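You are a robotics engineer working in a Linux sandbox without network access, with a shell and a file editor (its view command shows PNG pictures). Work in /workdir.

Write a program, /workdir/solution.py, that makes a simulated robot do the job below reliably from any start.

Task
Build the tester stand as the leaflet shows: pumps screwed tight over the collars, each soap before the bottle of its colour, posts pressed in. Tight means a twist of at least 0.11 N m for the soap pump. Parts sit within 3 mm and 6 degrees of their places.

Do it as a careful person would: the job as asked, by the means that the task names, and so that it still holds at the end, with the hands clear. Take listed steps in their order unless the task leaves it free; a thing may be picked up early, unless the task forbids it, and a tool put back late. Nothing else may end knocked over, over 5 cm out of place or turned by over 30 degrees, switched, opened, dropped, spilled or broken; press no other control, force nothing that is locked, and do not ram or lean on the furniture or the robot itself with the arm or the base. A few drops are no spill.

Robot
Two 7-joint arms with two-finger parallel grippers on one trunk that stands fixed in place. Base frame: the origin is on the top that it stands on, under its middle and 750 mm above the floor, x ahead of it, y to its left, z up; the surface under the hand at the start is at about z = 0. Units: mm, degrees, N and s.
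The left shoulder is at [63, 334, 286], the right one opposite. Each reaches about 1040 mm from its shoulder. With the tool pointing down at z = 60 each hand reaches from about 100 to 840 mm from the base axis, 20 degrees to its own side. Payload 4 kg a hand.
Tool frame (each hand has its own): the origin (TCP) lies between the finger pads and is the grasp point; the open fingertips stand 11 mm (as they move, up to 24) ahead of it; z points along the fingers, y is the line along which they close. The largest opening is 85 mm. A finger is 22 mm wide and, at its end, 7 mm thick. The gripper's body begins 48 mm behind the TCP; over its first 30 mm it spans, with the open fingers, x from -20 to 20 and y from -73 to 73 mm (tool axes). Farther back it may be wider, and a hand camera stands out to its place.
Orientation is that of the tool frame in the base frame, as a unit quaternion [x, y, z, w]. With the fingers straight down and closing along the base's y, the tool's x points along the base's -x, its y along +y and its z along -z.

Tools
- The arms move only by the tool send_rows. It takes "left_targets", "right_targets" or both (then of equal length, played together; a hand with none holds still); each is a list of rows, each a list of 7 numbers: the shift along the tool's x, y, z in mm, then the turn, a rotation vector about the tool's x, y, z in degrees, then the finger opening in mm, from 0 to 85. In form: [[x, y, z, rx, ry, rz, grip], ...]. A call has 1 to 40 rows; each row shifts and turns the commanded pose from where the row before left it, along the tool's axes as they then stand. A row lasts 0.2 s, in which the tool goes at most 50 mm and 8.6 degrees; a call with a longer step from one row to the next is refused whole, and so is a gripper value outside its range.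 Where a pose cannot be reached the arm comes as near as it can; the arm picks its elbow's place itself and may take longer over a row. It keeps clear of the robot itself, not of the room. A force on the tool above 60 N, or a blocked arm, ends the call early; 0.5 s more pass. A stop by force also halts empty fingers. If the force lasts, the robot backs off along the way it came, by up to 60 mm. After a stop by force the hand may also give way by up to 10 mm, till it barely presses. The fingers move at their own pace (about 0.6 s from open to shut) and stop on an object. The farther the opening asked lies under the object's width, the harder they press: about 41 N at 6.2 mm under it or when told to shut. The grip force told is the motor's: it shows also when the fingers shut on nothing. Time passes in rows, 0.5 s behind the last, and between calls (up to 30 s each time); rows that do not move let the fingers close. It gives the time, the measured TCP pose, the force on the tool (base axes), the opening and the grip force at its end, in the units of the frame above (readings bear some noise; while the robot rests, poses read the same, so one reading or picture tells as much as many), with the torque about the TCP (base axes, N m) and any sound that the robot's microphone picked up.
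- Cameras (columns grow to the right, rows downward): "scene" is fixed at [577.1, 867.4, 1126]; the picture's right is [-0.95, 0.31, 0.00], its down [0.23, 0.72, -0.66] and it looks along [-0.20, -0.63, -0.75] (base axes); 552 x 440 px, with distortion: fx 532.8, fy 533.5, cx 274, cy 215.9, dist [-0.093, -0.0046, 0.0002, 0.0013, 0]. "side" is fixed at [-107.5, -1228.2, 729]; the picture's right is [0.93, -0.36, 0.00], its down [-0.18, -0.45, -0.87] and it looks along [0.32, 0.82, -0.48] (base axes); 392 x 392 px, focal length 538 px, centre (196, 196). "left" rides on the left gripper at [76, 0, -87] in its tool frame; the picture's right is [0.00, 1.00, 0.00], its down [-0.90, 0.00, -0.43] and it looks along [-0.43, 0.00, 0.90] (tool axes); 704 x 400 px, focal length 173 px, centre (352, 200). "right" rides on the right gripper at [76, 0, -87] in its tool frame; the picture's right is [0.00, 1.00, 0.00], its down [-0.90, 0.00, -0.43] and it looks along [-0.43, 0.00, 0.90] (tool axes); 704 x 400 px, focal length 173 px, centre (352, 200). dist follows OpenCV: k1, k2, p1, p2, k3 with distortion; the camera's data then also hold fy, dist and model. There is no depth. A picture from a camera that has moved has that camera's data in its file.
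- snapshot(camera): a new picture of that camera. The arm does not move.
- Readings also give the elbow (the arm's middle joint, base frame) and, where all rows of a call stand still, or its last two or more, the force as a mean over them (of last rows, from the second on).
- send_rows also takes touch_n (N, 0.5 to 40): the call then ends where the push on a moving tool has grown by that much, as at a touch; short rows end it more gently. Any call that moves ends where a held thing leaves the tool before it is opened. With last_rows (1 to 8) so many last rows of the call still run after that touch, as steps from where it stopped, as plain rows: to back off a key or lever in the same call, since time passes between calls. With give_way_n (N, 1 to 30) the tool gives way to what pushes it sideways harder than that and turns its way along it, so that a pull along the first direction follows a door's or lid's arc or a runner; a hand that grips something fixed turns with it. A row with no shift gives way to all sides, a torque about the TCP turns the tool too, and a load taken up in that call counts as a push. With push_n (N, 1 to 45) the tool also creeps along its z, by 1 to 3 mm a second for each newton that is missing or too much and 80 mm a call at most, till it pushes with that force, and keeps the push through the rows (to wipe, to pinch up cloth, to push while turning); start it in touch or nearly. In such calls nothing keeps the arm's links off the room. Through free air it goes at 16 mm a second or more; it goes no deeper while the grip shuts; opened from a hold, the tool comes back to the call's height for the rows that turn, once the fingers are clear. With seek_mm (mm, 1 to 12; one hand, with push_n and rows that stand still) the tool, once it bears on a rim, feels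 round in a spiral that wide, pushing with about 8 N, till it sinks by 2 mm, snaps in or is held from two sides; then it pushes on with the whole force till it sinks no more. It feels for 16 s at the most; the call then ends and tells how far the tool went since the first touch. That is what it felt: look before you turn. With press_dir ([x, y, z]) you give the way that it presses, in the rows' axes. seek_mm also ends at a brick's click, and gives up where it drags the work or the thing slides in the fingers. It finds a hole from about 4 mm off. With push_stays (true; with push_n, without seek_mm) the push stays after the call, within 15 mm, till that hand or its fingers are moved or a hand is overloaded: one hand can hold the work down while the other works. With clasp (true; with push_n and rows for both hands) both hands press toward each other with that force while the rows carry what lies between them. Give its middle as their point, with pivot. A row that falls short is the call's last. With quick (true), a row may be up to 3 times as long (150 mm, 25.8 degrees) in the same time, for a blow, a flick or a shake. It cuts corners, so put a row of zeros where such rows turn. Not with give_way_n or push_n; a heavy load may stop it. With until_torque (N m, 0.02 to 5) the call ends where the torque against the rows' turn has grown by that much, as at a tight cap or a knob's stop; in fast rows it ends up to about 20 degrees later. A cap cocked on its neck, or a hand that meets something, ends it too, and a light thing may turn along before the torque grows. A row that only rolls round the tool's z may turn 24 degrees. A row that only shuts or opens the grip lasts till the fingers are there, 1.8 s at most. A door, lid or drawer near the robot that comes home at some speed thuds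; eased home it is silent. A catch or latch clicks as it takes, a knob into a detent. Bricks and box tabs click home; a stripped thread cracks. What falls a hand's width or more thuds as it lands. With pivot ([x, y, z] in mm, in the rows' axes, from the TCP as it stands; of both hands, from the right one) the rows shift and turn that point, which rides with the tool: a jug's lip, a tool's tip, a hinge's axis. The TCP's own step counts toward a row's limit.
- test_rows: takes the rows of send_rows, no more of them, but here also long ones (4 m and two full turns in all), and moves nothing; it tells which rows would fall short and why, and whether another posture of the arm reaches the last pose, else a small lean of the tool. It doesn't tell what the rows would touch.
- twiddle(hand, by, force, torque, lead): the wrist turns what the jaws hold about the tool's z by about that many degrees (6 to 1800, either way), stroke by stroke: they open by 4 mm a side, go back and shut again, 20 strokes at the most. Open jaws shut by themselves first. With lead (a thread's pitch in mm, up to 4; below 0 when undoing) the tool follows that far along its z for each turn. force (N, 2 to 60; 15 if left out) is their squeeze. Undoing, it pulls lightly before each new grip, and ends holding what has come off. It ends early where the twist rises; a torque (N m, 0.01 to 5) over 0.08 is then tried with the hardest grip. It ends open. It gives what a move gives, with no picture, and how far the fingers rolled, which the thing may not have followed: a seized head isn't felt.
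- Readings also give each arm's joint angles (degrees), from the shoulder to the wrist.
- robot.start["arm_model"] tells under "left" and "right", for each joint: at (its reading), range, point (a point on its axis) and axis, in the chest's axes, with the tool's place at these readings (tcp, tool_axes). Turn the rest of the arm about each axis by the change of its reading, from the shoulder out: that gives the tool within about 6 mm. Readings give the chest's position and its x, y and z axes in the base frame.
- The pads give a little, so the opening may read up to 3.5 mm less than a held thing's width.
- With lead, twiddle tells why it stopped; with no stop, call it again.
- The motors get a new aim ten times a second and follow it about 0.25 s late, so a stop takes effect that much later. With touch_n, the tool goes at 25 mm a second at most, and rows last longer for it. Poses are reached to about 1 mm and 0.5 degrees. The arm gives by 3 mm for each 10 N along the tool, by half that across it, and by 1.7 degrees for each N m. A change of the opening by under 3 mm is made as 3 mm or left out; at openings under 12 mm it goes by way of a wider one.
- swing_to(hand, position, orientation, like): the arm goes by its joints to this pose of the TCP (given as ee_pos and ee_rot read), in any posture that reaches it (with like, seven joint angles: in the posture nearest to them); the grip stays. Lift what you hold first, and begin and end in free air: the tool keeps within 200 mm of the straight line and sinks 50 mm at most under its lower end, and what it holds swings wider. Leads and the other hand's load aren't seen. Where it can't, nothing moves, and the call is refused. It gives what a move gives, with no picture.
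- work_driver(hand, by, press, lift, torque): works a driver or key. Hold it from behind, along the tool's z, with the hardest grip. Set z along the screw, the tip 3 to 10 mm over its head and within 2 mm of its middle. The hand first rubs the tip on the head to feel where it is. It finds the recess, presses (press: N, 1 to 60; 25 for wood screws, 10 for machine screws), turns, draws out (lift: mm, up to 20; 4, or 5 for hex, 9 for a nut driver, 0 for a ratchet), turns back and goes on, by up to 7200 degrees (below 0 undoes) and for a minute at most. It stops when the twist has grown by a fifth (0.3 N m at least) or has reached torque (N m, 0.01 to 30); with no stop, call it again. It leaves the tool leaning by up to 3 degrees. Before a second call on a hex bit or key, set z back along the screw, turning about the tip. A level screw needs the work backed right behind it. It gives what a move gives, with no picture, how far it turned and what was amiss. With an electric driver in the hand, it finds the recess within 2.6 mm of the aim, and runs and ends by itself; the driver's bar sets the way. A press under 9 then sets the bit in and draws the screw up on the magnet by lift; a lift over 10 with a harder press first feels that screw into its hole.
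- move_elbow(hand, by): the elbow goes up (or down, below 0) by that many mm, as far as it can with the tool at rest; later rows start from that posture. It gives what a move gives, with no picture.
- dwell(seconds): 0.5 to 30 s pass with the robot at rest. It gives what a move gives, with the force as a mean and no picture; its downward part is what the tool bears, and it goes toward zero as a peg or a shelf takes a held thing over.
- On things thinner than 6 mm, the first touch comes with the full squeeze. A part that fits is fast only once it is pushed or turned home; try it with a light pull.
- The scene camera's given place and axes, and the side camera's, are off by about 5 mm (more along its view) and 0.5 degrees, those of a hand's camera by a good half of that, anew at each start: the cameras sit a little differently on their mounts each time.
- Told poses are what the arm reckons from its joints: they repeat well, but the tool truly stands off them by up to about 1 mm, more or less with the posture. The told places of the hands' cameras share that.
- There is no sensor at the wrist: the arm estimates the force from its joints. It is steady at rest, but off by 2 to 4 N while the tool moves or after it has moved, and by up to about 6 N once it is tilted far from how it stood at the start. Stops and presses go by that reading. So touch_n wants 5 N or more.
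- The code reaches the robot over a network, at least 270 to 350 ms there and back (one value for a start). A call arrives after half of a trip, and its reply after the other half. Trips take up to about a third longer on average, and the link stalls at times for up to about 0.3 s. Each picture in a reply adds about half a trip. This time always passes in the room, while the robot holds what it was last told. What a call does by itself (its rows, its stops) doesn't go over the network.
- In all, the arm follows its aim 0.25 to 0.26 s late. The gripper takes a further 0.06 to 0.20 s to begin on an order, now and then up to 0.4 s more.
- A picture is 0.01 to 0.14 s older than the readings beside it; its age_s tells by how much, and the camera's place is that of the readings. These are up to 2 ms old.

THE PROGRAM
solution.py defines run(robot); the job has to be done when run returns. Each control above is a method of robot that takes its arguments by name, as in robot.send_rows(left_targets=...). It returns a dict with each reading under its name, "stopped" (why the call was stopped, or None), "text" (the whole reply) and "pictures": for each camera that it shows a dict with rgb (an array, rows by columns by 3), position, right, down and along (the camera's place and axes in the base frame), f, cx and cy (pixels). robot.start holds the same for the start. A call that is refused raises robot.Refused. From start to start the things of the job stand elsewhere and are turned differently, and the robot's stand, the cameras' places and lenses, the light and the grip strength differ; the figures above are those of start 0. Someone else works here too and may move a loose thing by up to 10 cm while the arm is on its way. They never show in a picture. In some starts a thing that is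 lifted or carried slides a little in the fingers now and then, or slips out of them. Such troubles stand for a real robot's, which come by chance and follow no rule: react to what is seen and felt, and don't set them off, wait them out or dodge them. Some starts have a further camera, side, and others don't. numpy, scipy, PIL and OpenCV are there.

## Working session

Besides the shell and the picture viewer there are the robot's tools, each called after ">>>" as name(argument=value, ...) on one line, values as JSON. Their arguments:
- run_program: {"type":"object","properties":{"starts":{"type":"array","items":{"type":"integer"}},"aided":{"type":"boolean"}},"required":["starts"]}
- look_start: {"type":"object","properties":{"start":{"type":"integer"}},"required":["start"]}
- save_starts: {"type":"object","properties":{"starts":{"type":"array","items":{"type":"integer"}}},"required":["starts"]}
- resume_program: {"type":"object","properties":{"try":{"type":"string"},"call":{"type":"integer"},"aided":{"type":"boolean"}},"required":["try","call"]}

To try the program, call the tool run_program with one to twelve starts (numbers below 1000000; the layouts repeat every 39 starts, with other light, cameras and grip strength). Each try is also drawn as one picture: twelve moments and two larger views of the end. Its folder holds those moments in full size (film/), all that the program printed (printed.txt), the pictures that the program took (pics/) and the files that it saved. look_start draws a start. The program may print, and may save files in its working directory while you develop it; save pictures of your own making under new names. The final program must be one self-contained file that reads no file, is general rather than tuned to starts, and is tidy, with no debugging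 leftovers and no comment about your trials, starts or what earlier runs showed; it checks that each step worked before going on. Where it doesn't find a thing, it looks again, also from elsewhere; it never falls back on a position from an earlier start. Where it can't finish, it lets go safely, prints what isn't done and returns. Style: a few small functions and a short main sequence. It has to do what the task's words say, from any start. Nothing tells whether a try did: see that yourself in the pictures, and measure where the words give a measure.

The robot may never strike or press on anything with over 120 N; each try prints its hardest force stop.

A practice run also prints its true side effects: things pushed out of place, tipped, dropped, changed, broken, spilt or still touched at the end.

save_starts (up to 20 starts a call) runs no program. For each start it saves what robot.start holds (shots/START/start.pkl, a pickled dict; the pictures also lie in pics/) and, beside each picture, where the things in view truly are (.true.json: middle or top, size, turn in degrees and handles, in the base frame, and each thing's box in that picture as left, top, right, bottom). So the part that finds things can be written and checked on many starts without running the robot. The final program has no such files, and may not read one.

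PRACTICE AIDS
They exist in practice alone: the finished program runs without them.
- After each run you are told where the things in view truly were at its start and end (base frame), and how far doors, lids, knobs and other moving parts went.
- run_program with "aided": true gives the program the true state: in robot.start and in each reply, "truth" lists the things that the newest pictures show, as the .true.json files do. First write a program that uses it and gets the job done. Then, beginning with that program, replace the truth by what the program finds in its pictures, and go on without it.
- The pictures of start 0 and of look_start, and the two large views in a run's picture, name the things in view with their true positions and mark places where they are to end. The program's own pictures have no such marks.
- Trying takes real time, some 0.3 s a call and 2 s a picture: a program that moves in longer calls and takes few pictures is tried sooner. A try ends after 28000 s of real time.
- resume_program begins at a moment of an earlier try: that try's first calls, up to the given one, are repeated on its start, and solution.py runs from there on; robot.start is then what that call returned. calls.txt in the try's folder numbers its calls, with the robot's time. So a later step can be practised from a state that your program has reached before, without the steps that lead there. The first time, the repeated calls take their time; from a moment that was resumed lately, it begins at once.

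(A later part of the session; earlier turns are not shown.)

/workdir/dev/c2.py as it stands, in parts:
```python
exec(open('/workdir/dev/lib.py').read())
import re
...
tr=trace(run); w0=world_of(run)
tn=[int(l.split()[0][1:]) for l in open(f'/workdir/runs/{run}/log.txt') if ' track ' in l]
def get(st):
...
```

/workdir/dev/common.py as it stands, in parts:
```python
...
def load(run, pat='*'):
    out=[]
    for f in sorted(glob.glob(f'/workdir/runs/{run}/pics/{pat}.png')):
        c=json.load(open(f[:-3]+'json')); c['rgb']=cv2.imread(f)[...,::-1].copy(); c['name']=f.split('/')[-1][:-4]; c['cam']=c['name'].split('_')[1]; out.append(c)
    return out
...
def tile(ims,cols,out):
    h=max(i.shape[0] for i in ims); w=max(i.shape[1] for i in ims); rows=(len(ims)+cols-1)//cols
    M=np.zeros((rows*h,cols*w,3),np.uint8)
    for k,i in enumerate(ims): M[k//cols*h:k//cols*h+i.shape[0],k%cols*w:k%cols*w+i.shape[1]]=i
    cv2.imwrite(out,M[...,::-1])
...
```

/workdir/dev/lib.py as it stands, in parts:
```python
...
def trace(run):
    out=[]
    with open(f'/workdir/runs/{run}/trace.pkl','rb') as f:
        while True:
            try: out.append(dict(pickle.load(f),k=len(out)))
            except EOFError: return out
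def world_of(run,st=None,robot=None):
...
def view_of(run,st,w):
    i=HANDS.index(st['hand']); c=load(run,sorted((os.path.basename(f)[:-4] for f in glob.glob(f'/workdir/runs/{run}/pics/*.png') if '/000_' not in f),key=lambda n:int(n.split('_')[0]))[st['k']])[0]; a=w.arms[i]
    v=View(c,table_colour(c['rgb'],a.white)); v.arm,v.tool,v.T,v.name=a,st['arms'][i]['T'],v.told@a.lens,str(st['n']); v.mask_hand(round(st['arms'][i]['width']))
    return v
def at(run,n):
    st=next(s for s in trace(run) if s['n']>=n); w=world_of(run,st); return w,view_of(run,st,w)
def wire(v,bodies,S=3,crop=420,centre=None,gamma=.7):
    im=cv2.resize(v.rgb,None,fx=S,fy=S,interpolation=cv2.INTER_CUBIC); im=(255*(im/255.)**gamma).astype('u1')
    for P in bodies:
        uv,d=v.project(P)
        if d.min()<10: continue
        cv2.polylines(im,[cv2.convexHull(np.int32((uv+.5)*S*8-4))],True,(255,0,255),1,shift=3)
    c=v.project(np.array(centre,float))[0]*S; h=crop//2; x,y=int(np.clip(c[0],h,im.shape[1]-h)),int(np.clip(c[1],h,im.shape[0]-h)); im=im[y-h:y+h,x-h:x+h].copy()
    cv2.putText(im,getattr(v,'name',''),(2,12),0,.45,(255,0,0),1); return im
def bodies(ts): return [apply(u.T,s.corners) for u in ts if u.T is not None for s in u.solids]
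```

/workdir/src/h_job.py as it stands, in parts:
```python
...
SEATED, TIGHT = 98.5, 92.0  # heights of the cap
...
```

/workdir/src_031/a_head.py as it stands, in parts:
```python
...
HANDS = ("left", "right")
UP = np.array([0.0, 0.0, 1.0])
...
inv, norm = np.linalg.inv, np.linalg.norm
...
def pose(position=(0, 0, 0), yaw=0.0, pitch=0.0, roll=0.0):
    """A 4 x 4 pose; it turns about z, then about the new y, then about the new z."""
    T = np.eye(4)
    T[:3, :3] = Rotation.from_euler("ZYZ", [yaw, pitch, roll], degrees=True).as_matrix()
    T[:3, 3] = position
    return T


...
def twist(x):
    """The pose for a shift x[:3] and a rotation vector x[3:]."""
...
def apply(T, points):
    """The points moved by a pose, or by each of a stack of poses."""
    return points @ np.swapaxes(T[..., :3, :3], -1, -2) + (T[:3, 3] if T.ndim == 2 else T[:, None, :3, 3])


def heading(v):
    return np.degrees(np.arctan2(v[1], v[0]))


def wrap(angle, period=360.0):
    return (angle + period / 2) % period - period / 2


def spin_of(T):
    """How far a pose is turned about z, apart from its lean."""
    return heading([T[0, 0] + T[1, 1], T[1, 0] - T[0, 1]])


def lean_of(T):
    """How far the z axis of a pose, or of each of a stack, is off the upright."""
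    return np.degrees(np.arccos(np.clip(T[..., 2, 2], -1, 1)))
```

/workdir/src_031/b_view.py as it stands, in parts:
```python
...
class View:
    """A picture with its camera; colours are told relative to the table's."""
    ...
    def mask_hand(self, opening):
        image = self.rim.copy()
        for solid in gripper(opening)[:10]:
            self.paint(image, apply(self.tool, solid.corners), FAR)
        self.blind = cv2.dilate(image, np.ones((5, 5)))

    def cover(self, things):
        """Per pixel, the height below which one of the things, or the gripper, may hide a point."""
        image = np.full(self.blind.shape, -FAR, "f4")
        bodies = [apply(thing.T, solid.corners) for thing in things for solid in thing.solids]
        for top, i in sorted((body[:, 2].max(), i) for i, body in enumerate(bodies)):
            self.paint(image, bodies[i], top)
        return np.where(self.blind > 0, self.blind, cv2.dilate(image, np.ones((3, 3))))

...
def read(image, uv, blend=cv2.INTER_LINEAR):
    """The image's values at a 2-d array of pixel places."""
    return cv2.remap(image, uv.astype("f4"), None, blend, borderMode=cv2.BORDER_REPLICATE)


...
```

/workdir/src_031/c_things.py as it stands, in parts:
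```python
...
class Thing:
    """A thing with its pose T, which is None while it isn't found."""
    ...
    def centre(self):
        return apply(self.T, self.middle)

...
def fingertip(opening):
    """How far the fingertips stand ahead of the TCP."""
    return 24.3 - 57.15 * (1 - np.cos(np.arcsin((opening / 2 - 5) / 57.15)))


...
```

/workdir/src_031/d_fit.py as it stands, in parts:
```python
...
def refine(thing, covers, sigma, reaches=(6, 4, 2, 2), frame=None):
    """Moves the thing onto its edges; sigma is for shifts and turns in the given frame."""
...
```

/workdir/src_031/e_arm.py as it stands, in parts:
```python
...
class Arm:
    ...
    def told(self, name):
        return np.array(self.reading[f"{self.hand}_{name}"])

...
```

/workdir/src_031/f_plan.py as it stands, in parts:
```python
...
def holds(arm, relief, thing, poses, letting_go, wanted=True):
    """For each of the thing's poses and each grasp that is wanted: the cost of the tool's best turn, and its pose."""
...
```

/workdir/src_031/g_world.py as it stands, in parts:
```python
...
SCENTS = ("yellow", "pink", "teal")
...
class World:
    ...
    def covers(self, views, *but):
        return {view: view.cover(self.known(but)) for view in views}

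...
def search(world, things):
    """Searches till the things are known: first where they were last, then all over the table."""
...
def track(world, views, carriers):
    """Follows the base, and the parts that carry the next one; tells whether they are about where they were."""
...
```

View /workdir/view/a.png

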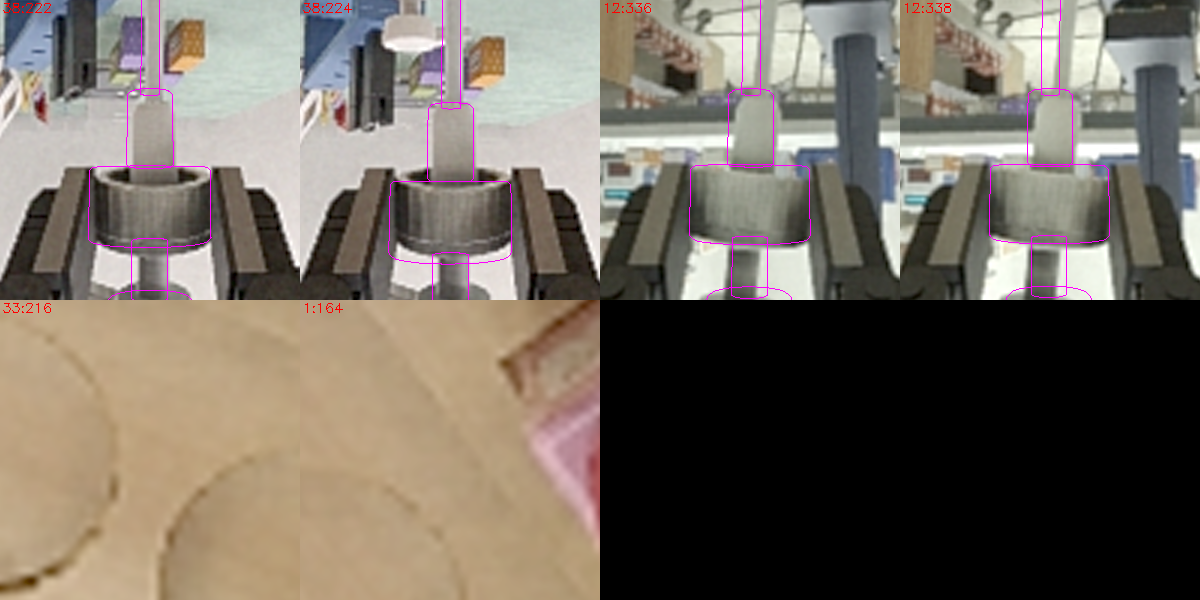

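```bash
cd /workdir; cat > dev/h1.py <<'EOF'
exec(open('/workdir/dev/lib.py').read())
import re
out=[]
for run in sys.argv[1:]:
    L=open(f'/workdir/runs/{run}/log.txt').read().splitlines(); tr={s['n']:s for s in trace(run)}
    for i,l in enumerate(L):
        if ' hold pump' not in l: continue
        n=int(l.split()[0][1:]); nxt=next((x for x in L[i:i+14] if ' short ' in x or 'TROUBLE' in x or 'STEP' in x),'')
        if ' short ' not in nxt: continue
        st=tr[n]; w=world_of(run,st); v=view_of(run,st,w); arm=v.arm; arm.width=st['arms'][HANDS.index(arm.hand)]['width']
        m=re.search(r'tilt (\d+)',l)
        out.append(dict(run=run,n=n,short=float(nxt.split()[4]),tilt=m and int(m.group(1)),T=arm.held.T,tool=arm.T,width=arm.width,
                        data=dict(rgb=v.rgb,f=v.scale[0],cx=v.centre[0]+.5,cy=v.centre[1]+.5,right=v.told[:3,0],down=v.told[:3,1],along=v.told[:3,2],position=v.told[:3,3]),table=v.table,VT=v.T,
                        truth=[t for t in st['truth'] or [] if 'pump' in t['name']]))
pickle.dump(out,open('/workdir/dev/holds.pkl','wb')); print(len(out))
EOF
python3 dev/h1.py $(cd runs; ls -d 031_* 032_*)
cat > dev/h2.py <<'EOF'
exec(open('/workdir/dev/lib.py').read())
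H=pickle.load(open('/workdir/dev/holds.pkl','rb'))
def mk(h):
    v=View(h['data'],h['table']); v.T=h['VT']; v.tool=h['tool']; v.mask_hand(round(h['width'])); v.name=f"{h['run'][9:]}:{h['n']}"; return v
if __name__=='__main__' and len(sys.argv)<2:
  for h in H:
    v=mk(h); cov={v:v.cover([])}; T=h['tool']
    pads=pose(apply(T,(fingertip(h['width'])-6)*UP),heading(T[:,1])-90); res=[]
    for roll in (0,-6,6):
        for pitch in (0,-7,7,-14,14):
            t=Thing('pump',pads@twist([0,0,0,roll,pitch,0])@inv(pads)@h['T'])
            m=refine(t,cov,[1.5,.2,4,.7,.7,.2],(6,4,2,2),pads)
            ch=inv(pads)@t.T@inv(h['T'])@pads
            res.append((m,*Rotation.from_matrix(ch[:3,:3]).as_rotvec(degrees=True)[:2],ch[0,3],ch[2,3]))
    b=max(res); z=res[0]
    if h['short']>10 or b[0]>z[0]+.04: print(v.name,'short',h['short'],'tilt',h['tilt'],'lean',round(180-lean_of(T)),'zero %.2f r%.0f p%.0f'%z[:3],'best %.2f r%.0f p%.0f x%.1f z%.1f'%b)
EOF
time python3 dev/h2.py
```

```text
160
11:171 short -0.62 tilt 1 lean 55 zero 0.30 r0 p-0 best 0.46 r0 p-7 x1.6 z-1.1
11:173 short -0.62 tilt 1 lean 55 zero 0.39 r1 p-0 best 0.47 r1 p-7 x1.3 z-0.4
19:221 short -1.4 tilt None lean 70 zero 0.21 r-0 p-0 best 0.25 r-1 p-14 x-0.2 z2.7
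21:146 short 5.31 tilt None lean 55 zero 0.17 r-1 p0 best 0.23 r-6 p-14 x-0.4 z-1.6
24:149 short 0.4 tilt 2 lean 55 zero 0.08 r-1 p-0 best 0.13 r-7 p-7 x-0.6 z-1.2
32:146 short -1.99 tilt None lean 70 zero 0.19 r-1 p0 best 0.24 r-1 p-14 x-0.2 z2.6
32:148 short -1.99 tilt None lean 70 zero 0.14 r-1 p-0 best 0.19 r-1 p-14 x-0.2 z2.8
0:145 short 3.32 tilt None lean 55 zero 0.37 r1 p-0 best 0.44 r1 p-7 x0.7 z-1.6
1:192 short -1.98 tilt None lean 0 zero 0.68 r-0 p-0 best 0.77 r-1 p-7 x-2.0 z3.7
1:241 short -1.4 tilt None lean 55 zero 0.30 r-1 p-0 best 0.35 r0 p-14 x-0.0 z0.5
10:324 short -0.82 tilt None lean 70 zero 0.22 r-1 p0 best 0.26 r-1 p-14 x-0.2 z1.6
10:326 short -0.82 tilt None lean 70 zero 0.21 r-1 p0 best 0.25 r-1 p-14 x-0.5 z1.9
12:336 short 74.85 tilt 6 lean 56 zero 0.04 r0 p0 best 0.20 r6 p-7 x-0.3 z-3.0
12:338 short 74.85 tilt 6 lean 56 zero 0.05 r-0 p0 best 0.26 r6 p-14 x-0.7 z-4.5
12:342 short 74.63 tilt 6 lean 60 zero 0.07 r0 p-0 best 0.18 r6 p-7 x-0.2 z-2.3
12:344 short 74.63 tilt 7 lean 61 zero 0.05 r0 p0 best 0.21 r6 p-7 x0.3 z-0.5
12:348 short 74.43 tilt 8 lean 51 zero 0.10 r-0 p0 best 0.29 r6 p7 x-0.2 z0.6
12:350 short 74.43 tilt 8 lean 50 zero 0.13 r-0 p0 best 0.28 r6 p7 x0.3 z1.9
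33:148 short -2.74 tilt None lean 69 zero 0.19 r-0 p-0 best 0.26 r-0 p-14 x-0.1 z4.1
33:150 short -2.74 tilt None lean 69 zero 0.17 r0 p0 best 0.23 r0 p-14 x-0.1 z4.5
33:256 short -0.89 tilt 1 lean 0 zero 0.61 r-1 p-0 best 0.66 r-1 p-7 x-0.8 z2.3
37:301 short 18.07 tilt None lean 5 zero 0.42 r-0 p0 best 0.55 r-0 p-7 x-3.0 z2.4
37:303 short 18.07 tilt None lean 5 zero 0.49 r-0 p0 best 0.57 r-0 p-7 x-3.0 z2.2
37:308 short 10.93 tilt None lean 10 zero 0.22 r-0 p0 best 0.57 r-0 p-14 x-0.3 z-1.2
37:310 short 10.93 tilt None lean 10 zero 0.30 r-0 p-0 best 0.64 r-0 p-14 x-0.5 z-1.1
37:518 short 4.29 tilt None lean 45 zero 0.56 r-0 p-0 best 0.67 r-6 p14 x-0.6 z7.6
38:169 short -1.7 tilt None lean 45 zero 0.45 r0 p-0 best 0.52 r0 p-14 x0.1 z0.5
38:222 short 63.06 tilt 13 lean 55 zero 0.36 r1 p-0 best 0.36 r1 p-0 x0.3 z3.6
38:224 short 63.06 tilt 12 lean 55 zero 0.34 r0 p-0 best 0.34 r0 p-0 x0.0 z0.4
38:228 short 65.97 tilt 15 lean 60 zero 0.37 r1 p0 best 0.37 r1 p0 x-0.1 z2.8
38:230 short 65.97 tilt 15 lean 60 zero 0.33 r1 p0 best 0.33 r1 p0 x0.0 z0.0
38:234 short 25.57 tilt 28 lean 50 zero 0.37 r1 p-0 best 0.41 r1 p14 x-0.4 z-1.4
38:236 short 25.57 tilt 29 lean 50 zero 0.41 r0 p0 best 0.44 r1 p14 x-0.5 z-1.0
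5:216 short -0.23 tilt None lean 55 zero 0.36 r-0 p-0 best 0.40 r-1 p-7 x-0.1 z-1.3
5:218 short -0.23 tilt None lean 55 zero 0.38 r-1 p-0 best 0.43 r-1 p-7 x0.2 z-0.4
real	0m44.818s
user	0m44.199s
sys	0m0.195s
```

```bash
cd /workdir; cat > dev/p1.py <<'EOF'
exec(open('/workdir/dev/lib.py').read())
ims=[]
for item in sys.argv[1].split(','):
    run,n=item.split(':'); run=run.replace('s','_start'); w,v=at(run,int(n))
    ps=[t for t in w.things if t.kind=='pump' and t.T is not None]; p=min(ps,key=lambda t:norm((t.centre-v.T[:3,3])[:2]))
    v.name=item; ims.append(wire(v,[],S=7,crop=300,centre=apply(p.T,np.array([0,0,30.])))); ims.append(wire(v,bodies([p]),S=7,crop=300,centre=apply(p.T,np.array([0,0,30.]))))
tile(ims,4,'/workdir/view/a.png')
EOF
python3 dev/p1.py 032s33:216,032s1:164; grep -h " pump [01]\.[0-9][0-9] [01]" runs/03[12]_*/log.txt | grep -v find | awk '{print $5}' | sort -n | head -30 | tr '\n' ' '
```

```text
0.05 0.17 0.19 0.24 0.37 0.44 0.45 0.48 0.48 0.54 0.57 0.58 0.58 0.61 0.62 0.63 0.70 0.72 0.81 0.85 0.88 0.89 0.89 0.91 0.91 0.92 0.92 0.92 0.93 0.93 
```

View /workdir/view/a.png

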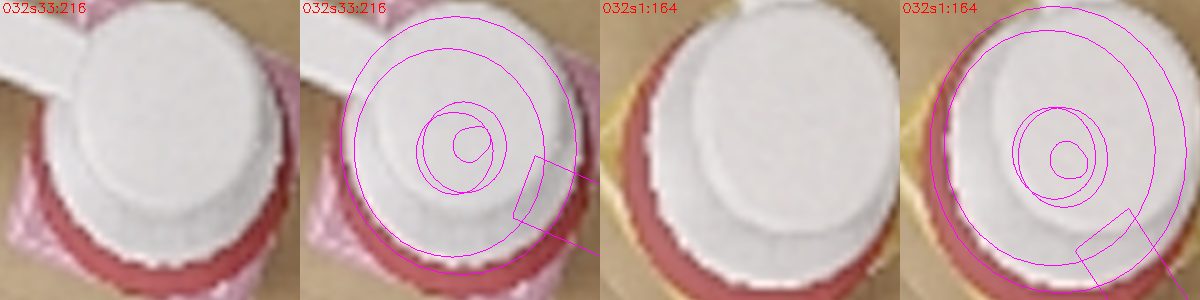

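```bash
cd /workdir; for r in runs/032_*; do echo -n "${r#runs/032_start}: "; awk '/ seat /{s++} / stroke /{tot=$7; st=1; if(first=="") first=last} / pump [01]\.[0-9][0-9] [01]/ && !/find|hold/ {if(st){printf "[%d seats, start %.0f, turn %s, end %.0f] ", s, first, tot, $NF; s=0; st=0; first=""} last=$NF}' $r/log.txt; echo; done
```

```text
0: [4 seats, start -82, turn 732.00, end -90] [4 seats, start -83, turn 732.00, end -92] [1 seats, start -82, turn 722.00, end -87] 
1: [1 seats, start -81, turn 722.00, end -86] [1 seats, start -82, turn 722.00, end -88] [1 seats, start -82, turn 723.00, end -88] 
10: [1 seats, start -80, turn 723.00, end -88] [2 seats, start -85, turn 722.00, end -93] [2 seats, start -83, turn 722.00, end -91] 
12: [1 seats, start -84, turn 732.00, end -93] [1 seats, start -84, turn 738.00, end -88] [4 seats, start -85, turn 729.00, end -88] 
33: [1 seats, start -81, turn 731.00, end -93] [1 seats, start -80, turn 732.00, end -88] [1 seats, start -80, turn 722.00, end -91] 
34: [1 seats, start -79, turn 722.00, end -88] [1 seats, start -81, turn 723.00, end -91] [1 seats, start -79, turn 722.00, end -90] 
35: [1 seats, start -81, turn 722.00, end -88] [4 seats, start -83, turn 732.00, end -97] [2 seats, start -85, turn 723.00, end -92] 
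36: [1 seats, start -84, turn 722.00, end -91] [1 seats, start -82, turn 722.00, end -92] [4 seats, start -83, turn 722.00, end -92] 
37: [4 seats, start -97, turn 911.00, end 68] [4 seats, start -83, turn 722.00, end -99] 
38: [1 seats, start -83, turn 722.00, end -89] [2 seats, start -81, turn 722.00, end -90] [2 seats, start -83, turn 722.00, end -92] 
4: [4 seats, start -85, turn 731.00, end -99] [2 seats, start -83, turn 723.00, end -94] 
5: [3 seats, start -80, turn 729.00, end -85] [1 seats, start -84, turn 722.00, end -89] [4 seats, start -80, turn 729.00, end -87] 
```

```bash
cd /workdir; show(){ awk -v a=$2 -v b=$3 '{n=$1; sub("#","",n); if (n+0>=a && n+0<=b) print}' runs/032_start$1/log.txt | grep -E "^#" | grep -E " (seat|stroke|pump) " | grep -vE "find|plan|hold|STEP" | sed -e 's/ t[0-9]* c[0-9]*//' -e 's/  */ /g' -e 's/the twist at.*for/TQ/' | cut -c1-110; }; grep -n "STEP pump\|STEP dish at .-106" runs/032_start35/log.txt runs/032_start4/log.txt | cut -c1-70 | head -8; show 35 190 300; echo; show 4 140 230
```

```text
runs/032_start35/log.txt:244:#131 t366 c67 STEP pump at [-106, 19] [66
runs/032_start35/log.txt:324:#184 t592 c84 STEP pump at [-34, 19] [207
runs/032_start35/log.txt:347:#201 t646 c95 STEP pump at [-34, 19] [400
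runs/032_start35/log.txt:472:#287 t986 c116 STEP pump at [38, 19] [530
runs/032_start35/log.txt:498:#306 t1047 c127 STEP pump at [38, 19] [40
runs/032_start35/log.txt:594:#371 t1293 c147 STEP dish at [-106, -62] 
runs/032_start4/log.txt:256:#138 t403 c96 STEP pump at [-106, 19] [506
runs/032_start4/log.txt:380:#223 t742 c127 STEP pump at [-34, 19] [555
#225 pump 0.99 0.99 0.00 [0.3 -0.8 89.5 yaw 40.6 lean 2.4] nozzle 132.00 130.57
#231 seat 156.93 5.20 -1.30 [-2.2 -1.3]
#235 pump 1.00 0.99 0.00 [-0.8 -0.3 88.7 yaw -167.7 lean 0.3] nozzle -78.00 -77.66
#241 seat 5.16 1.10 1.10 [-0.1 1.5]
#245 pump 1.00 0.99 0.00 [-0.4 -0.7 89.0 yaw -172.4 lean 0.4] nozzle -81.00 -82.37
#251 seat 9.87 1.00 1.10 [-2. -0.4]
#255 pump 1.00 0.99 0.00 [-0.6 -0.7 88.8 yaw -175.8 lean 0.3] nozzle -84.00 -85.80
#261 seat 13.30 1.00 1.10 [-2. -0.2]
#265 pump 1.00 0.99 0.00 [-0.3 -0.5 89.1 yaw -172.9 lean 0.3] nozzle -81.00 -82.87
#268 stroke -180.00 180.00 180.00 None [-1.9 0.1 -0.2]
#272 stroke -180.00 180.00 360.00 None [-0.7 0.8 -0.5]
#276 stroke -180.00 180.00 540.00 None [-0.9 0.9 -0.9]
#280 stroke -180.00 180.00 720.00 None [-0.9 1.4 -1.5]
#284 stroke -180.00 12.00 732.00 TQ [-0.1 -0. 0.7]
#287 pump 1.00 0.99 0.00 [-0.1 -0.3 83.4 yaw 173.2 lean 0.3] nozzle -96.00 -96.84

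#159 pump 1.00 0.99 0.00 [0.2 -0.4 89.0 yaw -72.4 lean 0.3] nozzle 18.00 17.60
#165 seat -90.10 0.90 0.80 [-1. -1.2]
#169 pump 1.00 0.99 0.00 [0.0 -0.7 89.1 yaw -170.2 lean 0.2] nozzle -78.00 -80.25
#175 seat 7.75 0.50 0.50 [-1.4 1.3]
#179 pump 1.00 0.99 0.00 [-0.5 -0.2 88.9 yaw -174.2 lean 0.3] nozzle -84.00 -84.19
#185 seat 11.69 1.20 0.80 [-1.3 0.1]
#189 pump 1.00 0.99 0.00 [-0.3 -0.0 88.7 yaw -173.8 lean 0.1] nozzle -84.00 -83.81
#195 seat 11.31 0.70 0.80 [-0.1 -1.7]
#199 pump 1.00 0.99 0.00 [-0.5 -0.4 88.8 yaw -174.8 lean 0.1] nozzle -84.00 -84.77
#202 stroke -180.00 180.00 180.00 None [-0.9 0.9 -1.2]
#207 stroke -180.00 180.00 360.00 None [-0.1 -0. -1. ]
#211 stroke -180.00 180.00 540.00 None [-1.5 1.7 -1. ]
#216 stroke -180.00 180.00 720.00 None [-1.3 -0. -0.5]
#220 stroke -180.00 11.00 731.00 TQ [0.3 0.1 0.6]
#223 pump 1.00 0.99 0.00 [-0.3 -0.0 83.5 yaw 170.7 lean 0.2] nozzle -99.00 -99.34
```

```bash
cd /workdir; cat > dev/p2.py <<'EOF'
exec(open('/workdir/dev/lib.py').read())
import re
for run in sys.argv[1:]:
    L=open(f'/workdir/runs/{run}/log.txt').read().splitlines(); tr={s['n']:s for s in trace(run)}; s=run[9:]+': '
    for i,l in enumerate(L):
        if ' seat ' in l: s+='(%+.0f) '%float(l.split()[6])
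        if ' short ' in l and any(' hold pump' in x for x in L[i-8:i]): s+='| s%.1f '%float(l.split()[5])
        if ' stroke ' in l and 'torque' in l: s+='T '
        if not re.match(r'#\d+ t\d+ c\d+ pump ',l): continue
        n=int(l.split()[0][1:]); st=tr[n]; w=world_of(run,st); v=view_of(run,st,w)
        p=min((t for t in w.things if t.kind=='pump' and t.T is not None and t.placed),key=lambda t:norm((t.centre-v.T[:3,3])[:2]))
        b=min((t for t in w.things if t.kind=='bottle'),key=lambda t:norm((t.centre-p.centre)[:2])); c=min((t for t in w.things if t.kind=='collar'),key=lambda t:norm((t.centre-p.centre)[:2]))
        note=lambda *a:0
        track(w,[v],[b]); cov=w.covers([v],p); noz=float(l.split()[-1])
        T=b.T.copy(); T=pose([*b.T[:2,3],SEATED+1],spin_of(w.base.T)+noz); p.T=T
        m=refine(p,cov,[1,1,8,3,3,3],(6,4,3,2,2),pose(T[:3,3]))
        s+='%.1f/%.0f '%(p.T[2,3]-SEATED,lean_of(p.T))+('m%.1f '%m if m<.7 else '')
    print(s)
EOF
python3 dev/p2.py $(cd runs; ls -d 032_*)
```

```text
0: | s3.3 6.8/9 (+0) 2.5/2 (+0) 2.1/3 (+1) 2.1/3 (-0) 2.3/3 T -3.2/3 | s4.6 2.4/3 (-0) 2.4/3 (-1) 2.0/2 (-1) 1.8/2 (-1) 2.0/2 T -3.2/3 | s-2.4 2.0/0 (-0) 2.3/3 T -3.5/3 
1: | s4.6 3.7/4 m0.7 | s-2.0 -0.1/2 (-0) -0.9/1 T -5.4/0 | s-1.4 -0.5/0 (-0) 0.0/1 T -5.9/1 | s-0.0 1.7/0 (-1) 0.9/0 T -4.9/0 
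10: | s-1.5 1.2/3 (-1) 0.4/0 T -5.1/0 | s-1.1 2.0/2 (-0) 1.6/0 (-1) 1.2/0 T -4.0/1 | s-0.8 2.2/3 (-1) 1.5/1 (-1) 1.6/1 T -3.6/1 
12: | s-1.0 0.5/3 (-2) 0.3/2 T -4.7/2 | s-0.9 0.2/1 (-1) 0.4/3 T -4.3/3 | s74.8 | s74.6 | s74.4 | s4.8 0.8/3 (+1) 0.9/2 (+1) 0.5/3 (+0) 0.7/2 (-2) -0.5/1 T -4.6/2 
33: | s-2.7 -0.8/0 (+0) -0.3/0 T -5.6/0 | s5.3 3.3/6 m0.6 | s-0.9 -0.1/1 (-0) -0.3/1 T -5.8/0 | s-4.1 0.2/0 (-0) 0.2/0 T -5.5/0 
34: | s-1.8 1.0/0 (-0) 1.3/1 T -3.8/1 | s-0.7 1.4/0 (+0) 1.0/0 T -4.4/0 | s-1.6 1.2/3 (+0) 1.3/0 T -4.0/1 
35: | s0.0 1.7/2 (-1) 0.6/1 T -4.5/0 | s6.6 1.6/3 (-1) 0.9/1 (+1) 1.3/0 (+1) 1.0/1 (+1) 1.5/1 T -3.9/0 | s-0.6 2.1/3 (+0) 1.3/0 (-0) 1.2/0 T -3.8/0 
36: | s-1.2 -0.2/0 (-0) 0.0/1 T -5.6/1 | s-0.9 -0.2/0 (-0) 0.2/0 T -5.8/0 | s5.3 0.1/1 (-1) 1.1/3 (+2) 0.3/1 (+1) 0.2/1 (+0) 1.0/2 T -5.1/1 
37: | s4.2 5.6/7 m0.6 (-4) 1.2/3 (+5) 6.3/6 (-5) 1.5/3 (+5) 7.1/2 T -5.3/2 | s16.4 | s9.1 3.3/3 m0.1 | s4.3 8.8/8 m0.6 (-4) 0.5/3 (+6) 4.0/6 m0.7 (-4) 0.8/2 (-1) 1.0/3 T -4.6/1 
38: | s-1.7 0.4/3 (-1) 0.8/0 T -4.7/0 | s63.1 | s66.0 | s22.9 | s4.7 5.9/8 m0.7 (-5) 0.4/0 (+0) 0.4/0 T -5.4/0 | s-0.5 1.8/0 (-0) 1.5/0 (-1) 1.8/0 T -3.5/0 
4: | s6.2 1.5/0 (+1) 1.7/1 (+0) 1.4/1 (+1) 1.2/1 (+1) 1.2/1 T -3.7/0 | s-1.4 2.2/3 (-0) 2.3/0 (-1) 2.0/1 T -3.5/1 
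5: | s5.9 4.6/4 m0.7 (-6) 0.2/0 (-2) 0.2/0 (-2) 0.1/0 T -5.4/0 | s-0.2 0.6/3 (-1) 0.4/0 T -5.5/0 | s4.5 6.8/9 m0.6 (-1) 7.0/9 m0.7 (-1) 0.5/1 (-2) 0.2/0 (-2) 1.0/1 T -5.1/0 
```

```bash
cd /workdir; python3 - <<'EOF'
s=open('dev/p2.py').read()
s=s.replace("""s+='%.1f/%.0f '%(p.T[2,3]-SEATED,lean_of(p.T))+('m%.1f '%m if m<.7 else '')""","""a=spin_of(inv(w.base.T)@p.T); tt=[t for t in st['truth'] if 'pump' in t['name'] and norm(np.array(t['centre'][:2])-p.T[:2,3])<9]; bb=[t for t in st['truth'] if 'base' in t['name']]
        s+='%.0f'%(a+90)+('[%.0f] '%wrap(tt[0]['yaw']-bb[0]['yaw']) if tt and bb else ' ')""").replace("s+='(%+.0f) '%float(l.split()[6])","pass").replace("s+='| s%.1f '%float(l.split()[5])","s+='| '")
open('dev/p3.py','w').write(s)
EOF
python3 dev/p3.py $(cd runs; ls -d 032_* 031_*)
```

```text
11: | 230[-129] 1[16] 39[39] 11[11] T 9[9] | 208 13 11 T 10 | 128 14 12 T 7 
19: | 68 13 11 T 5 | 219 18 11 11 10 T -2 | 239[-119] 20[19] 11[10] T 4[3] 
2: | 181 15 16 15 14 T 5 | 118[118] 15[15] 13[13] 13[13] 16[15] T 6[5] | -67 18 12 T 7 
21: | 175 16 16 13 14 T 3 | 157[160] 18[19] 11[11] T 6[7] | 117 33 11 T 1 
24: | 112[112] 18[19] 11[11] T 8[6] | -9 12 17 16 14 T 10 | -14 12 T 4 
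25: | -61 13 12 T 10 | -68 15 9 T 3 | 143[145] 16[16] 14[13] 15[14] 10[9] T 2[1] 
26: | 205 18 15 13 18 T 7 | 164[161] 8[8] T -2[-2] | -86 14 14 15 13 T 2 
27: | 238 11 T 5 | 122[123] 16[17] 11[11] T 6[6] | 163 20 15 12 14 T 8 
30: | 117[116] 11[11] T 4[4] | 196 6 T -2 | 181 15 13 15 15 T 3 
31: | 213 13 11 T 3 | -88 14 14 15 16 T 7 | -89[-101] 10[11] T 7[7] 
32: | 164 13 T 4 | 203[-158] 15[15] 10[10] 13[13] 13[13] T 5[4] | 120 13 11 15 10 T 3 
9: | 151 15 14 15 14 T 2 | 242[-119] 13[15] 13[13] 12[11] 13[15] T 5[4] | 54 12 T 3 
0: | 147 23 6 6 10 T 0 | 18[15] 10[7] 6[6] 8[8] 7[7] T -2[-2] | 269 11 T 4 
1: | 229 | -79 9 T 3 | -14 8 T 2 | 257[-104] 8[9] T 2[3] 
10: | 206[-151] 10[11] T 2[3] | 207 12 4 T -3 | 231 13 6 T -2 
12: | 171 6 T -3 | 128 6 T 3 | | | | 40[37] 11[9] 7[4] 5[2] 4[4] T 2[1] 
33: | 252 9 T -3 | 241[-93] | 237[-123] 9[10] T 2[2] | -37 10 T -2 
34: | 175 10 T 1 | 251[-109] 8[8] T -2[-2] | 237 10 T 0 
35: | 207 9 T 1 | 220 12 7 3 7 T -7 | 208[-150] 12[12] 5[5] T -2[-2] 
36: | 195 6 T -2 | 249[-111] 8[9] T -1[0] | 116 10 10 3 8 T -2 
37: | 167 -1 5 31 -7 T 168 | | 176 | 192 174 5 32 5 T -10 
38: | 249 8 T 2 | | | | -35[132] 183[-177] 9[10] T 0[0] | 255 11 7 T -2 
4: | 107 9 6 6 5 T -10 | 186 14 7 T -4 
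5: | 104[90] -4[-4] 3[3] 11[11] T 6[6] | 230 5 T 1 | 222[45] 51[-157] 171[171] 8[8] 9[9] T 3[2] 
```

```bash
cd /workdir; cat > dev/s1.py <<'EOF'
exec(open('/workdir/dev/lib.py').read())
import re
note=lambda *a:0
E={'soap':[], 'sign':[]}
for run in sys.argv[1:]:
    L=open(f'/workdir/runs/{run}/log.txt').read().splitlines(); TR=trace(run); tr={s['n']:s for s in TR}
    for l in L:
        m=re.match(r'#(\d+) .* sits (\w+ soap|sign) ',l)
        if not m: continue
        n=int(m.group(1)); st=tr[n]; w=world_of(run,st); kind=m.group(2).split()[-1]
        sts=TR[st['k']-2:st['k']+1] if kind=='sign' else [st]; views=[view_of(run,s,w) for s in sts]
        th=next(t for t in w.things if repr(t)==m.group(2)); 
        track(w,views,[min((t for t in w.things if t.kind=='dish'),key=lambda t:norm(t.centre-th.centre))] if kind=='soap' else [])
        place=np.array([0,79,136.]) if kind=='sign' else np.array([(-106,-34,38)[SCENTS.index(th.colour)],-62.6,17])
        goal=w.base.T@pose(place); th.T=goal
        mm=refine(th,w.covers(views,th),[3,3,0,0,0,1],(6,4,2,2)); seen=(inv(goal)@th.T)[:2,3]
        bb=[t for t in st['truth'] if 'base' in t['name']]; tt=[t for t in st['truth'] if ('round' if kind=='soap' else 'sign') in t['name'] and norm(np.array(t['centre'])-th.centre)<9]
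        if not bb or not tt: continue
        yaw=spin_of(w.base.T); yaw=np.clip(yaw,*(yaw+wrap(bb[0]['yaw']-yaw)+np.array([-.5,.5])))
        true=(pose(yaw=-yaw)[:2,:2]@(np.array(tt[0]['centre'][:2])-bb[0]['centre'][:2]))-place[:2]
        E[kind].append([*seen,*true,mm])
        if norm(true)>2.2 or norm(seen-true)>1.5: print(run[9:],n,kind,'seen',seen,'true',true,'m %.2f'%mm)
for k,a in E.items():
    a=np.array(a); print(k,len(a),'true sd',a[:,2:4].std(0).round(2).tolist(),'err mean',(a[:,:2]-a[:,2:4]).mean(0).round(2).tolist(),'sd',(a[:,:2]-a[:,2:4]).std(0).round(2).tolist())
EOF
python3 dev/s1.py $(cd runs; ls -d 032_* 031_*)
```

```text
11 448 soap seen [-1.1 -1. ] true [-2.   0.2] m 0.86
11 465 soap seen [-0.1 -1.4] true [-1.   0.2] m 0.76
19 441 soap seen [-0.6 -1.3] true [-1.8 -0. ] m 0.86
19 458 soap seen [1.7 1.8] true [-0.9  0.1] m 0.70
21 474 soap seen [-2.4 -0.3] true [-2.3  0.3] m 0.63
24 491 soap seen [-0.5 -2.2] true [ 0.6 -0. ] m 0.82
24 526 soap seen [ 0.1 -1.5] true [-0.   0.6] m 0.78
25 450 soap seen [-0.1 -1. ] true [-1.8  0.6] m 0.89
25 467 soap seen [-0.9 -1.2] true [-0.7  1.6] m 0.82
26 522 soap seen [ 0.6 -1.1] true [0.1 0.4] m 0.82
26 539 soap seen [2.9 1.7] true [-0.1  0.7] m 0.75
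27 418 soap seen [ 0.8 -0.6] true [0.8 1.9] m 0.84
27 435 soap seen [-0.8 -1.3] true [-0.3  0.7] m 0.78
27 452 soap seen [-0.3 -0.9] true [0.8 1.5] m 0.85
27 546 sign seen [ 0.6 -0.3] true [2.1 1. ] m 0.65
30 481 soap seen [-1.2 -1.7] true [0.1 0.1] m 0.92
31 418 soap seen [ 0.8 -1.4] true [-0.2  0.9] m 0.83
31 436 soap seen [-0.8  1.7] true [1.  0.6] m 0.65
31 454 soap seen [-0.  -1.9] true [-0.2  0.5] m 0.82
9 465 soap seen [2.8 2.3] true [0.3 0.3] m 0.69
0 449 soap seen [0.1 0. ] true [-0.9  1.5] m 0.80
10 461 soap seen [ 0.2 -1.9] true [0.9 0.7] m 0.75
10 500 soap seen [-0.5 -1.6] true [-0.   0.6] m 0.79
12 511 soap seen [ 1.5 -0.1] true [ 2.7 -1.3] m 0.91
12 528 soap seen [-1.8  1.6] true [-0.2 -1. ] m 0.73
33 461 soap seen [-2.7  1.9] true [-1.5  2.2] m 0.75
33 479 soap seen [3.  0.1] true [2.1 0.7] m 0.91
34 416 soap seen [ 2.2 -0.2] true [ 2.3 -0.2] m 0.83
35 460 soap seen [0.3 0.2] true [ 1.8 -0.4] m 0.79
37 904 soap seen [-2.5 -2.7] true [-3.9 -0.7] m 0.76
37 921 soap seen [-1.9 -0.8] true [-1.9  0.8] m 0.94
37 1012 sign seen [-1.  0.] true [-3.3 -0.1] m 0.64
38 502 soap seen [ 0.4 -1. ] true [-1.7  0.4] m 0.84
38 519 soap seen [0.8 2.4] true [-0.5 -0.1] m 0.70
38 623 sign seen [ 2.5 -0.9] true [ 3.3 -0.6] m 0.74
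4 492 soap seen [-0.3 -0.6] true [ 0.8 -1.8] m 0.83
4 510 soap seen [0.6 0.6] true [-0.4 -0.6] m 0.89
5 452 soap seen [-2.1  2.2] true [-0.7  1.5] m 0.74
soap 72 true sd [1.09, 0.85] err mean [0.15, -0.51] sd [0.96, 1.25]
sign 27 true sd [1.36, 0.5] err mean [0.07, -0.46] sd [0.74, 0.53]
```

```bash
cd /workdir; ls; wc -l src/*.py; cat build.sh
```

```text
__pycache__
build.sh
dev
pics
runs
shots
solution.py
src
src_023
src_024
src_025
src_031
start0
view
   70 src/a_head.py
  143 src/b_view.py
  143 src/c_things.py
  106 src/d_fit.py
   95 src/d_search.py
  143 src/e_arm.py
  214 src/f_plan.py
  262 src/g_world.py
  489 src/h_job.py
 1665 total
#!/bin/bash
# usage: build.sh [extra files...]  -> solution.py
cd /workdir; cat src/*.py "$@" > solution.py; python3 -m py_compile solution.py && wc -l solution.py
```

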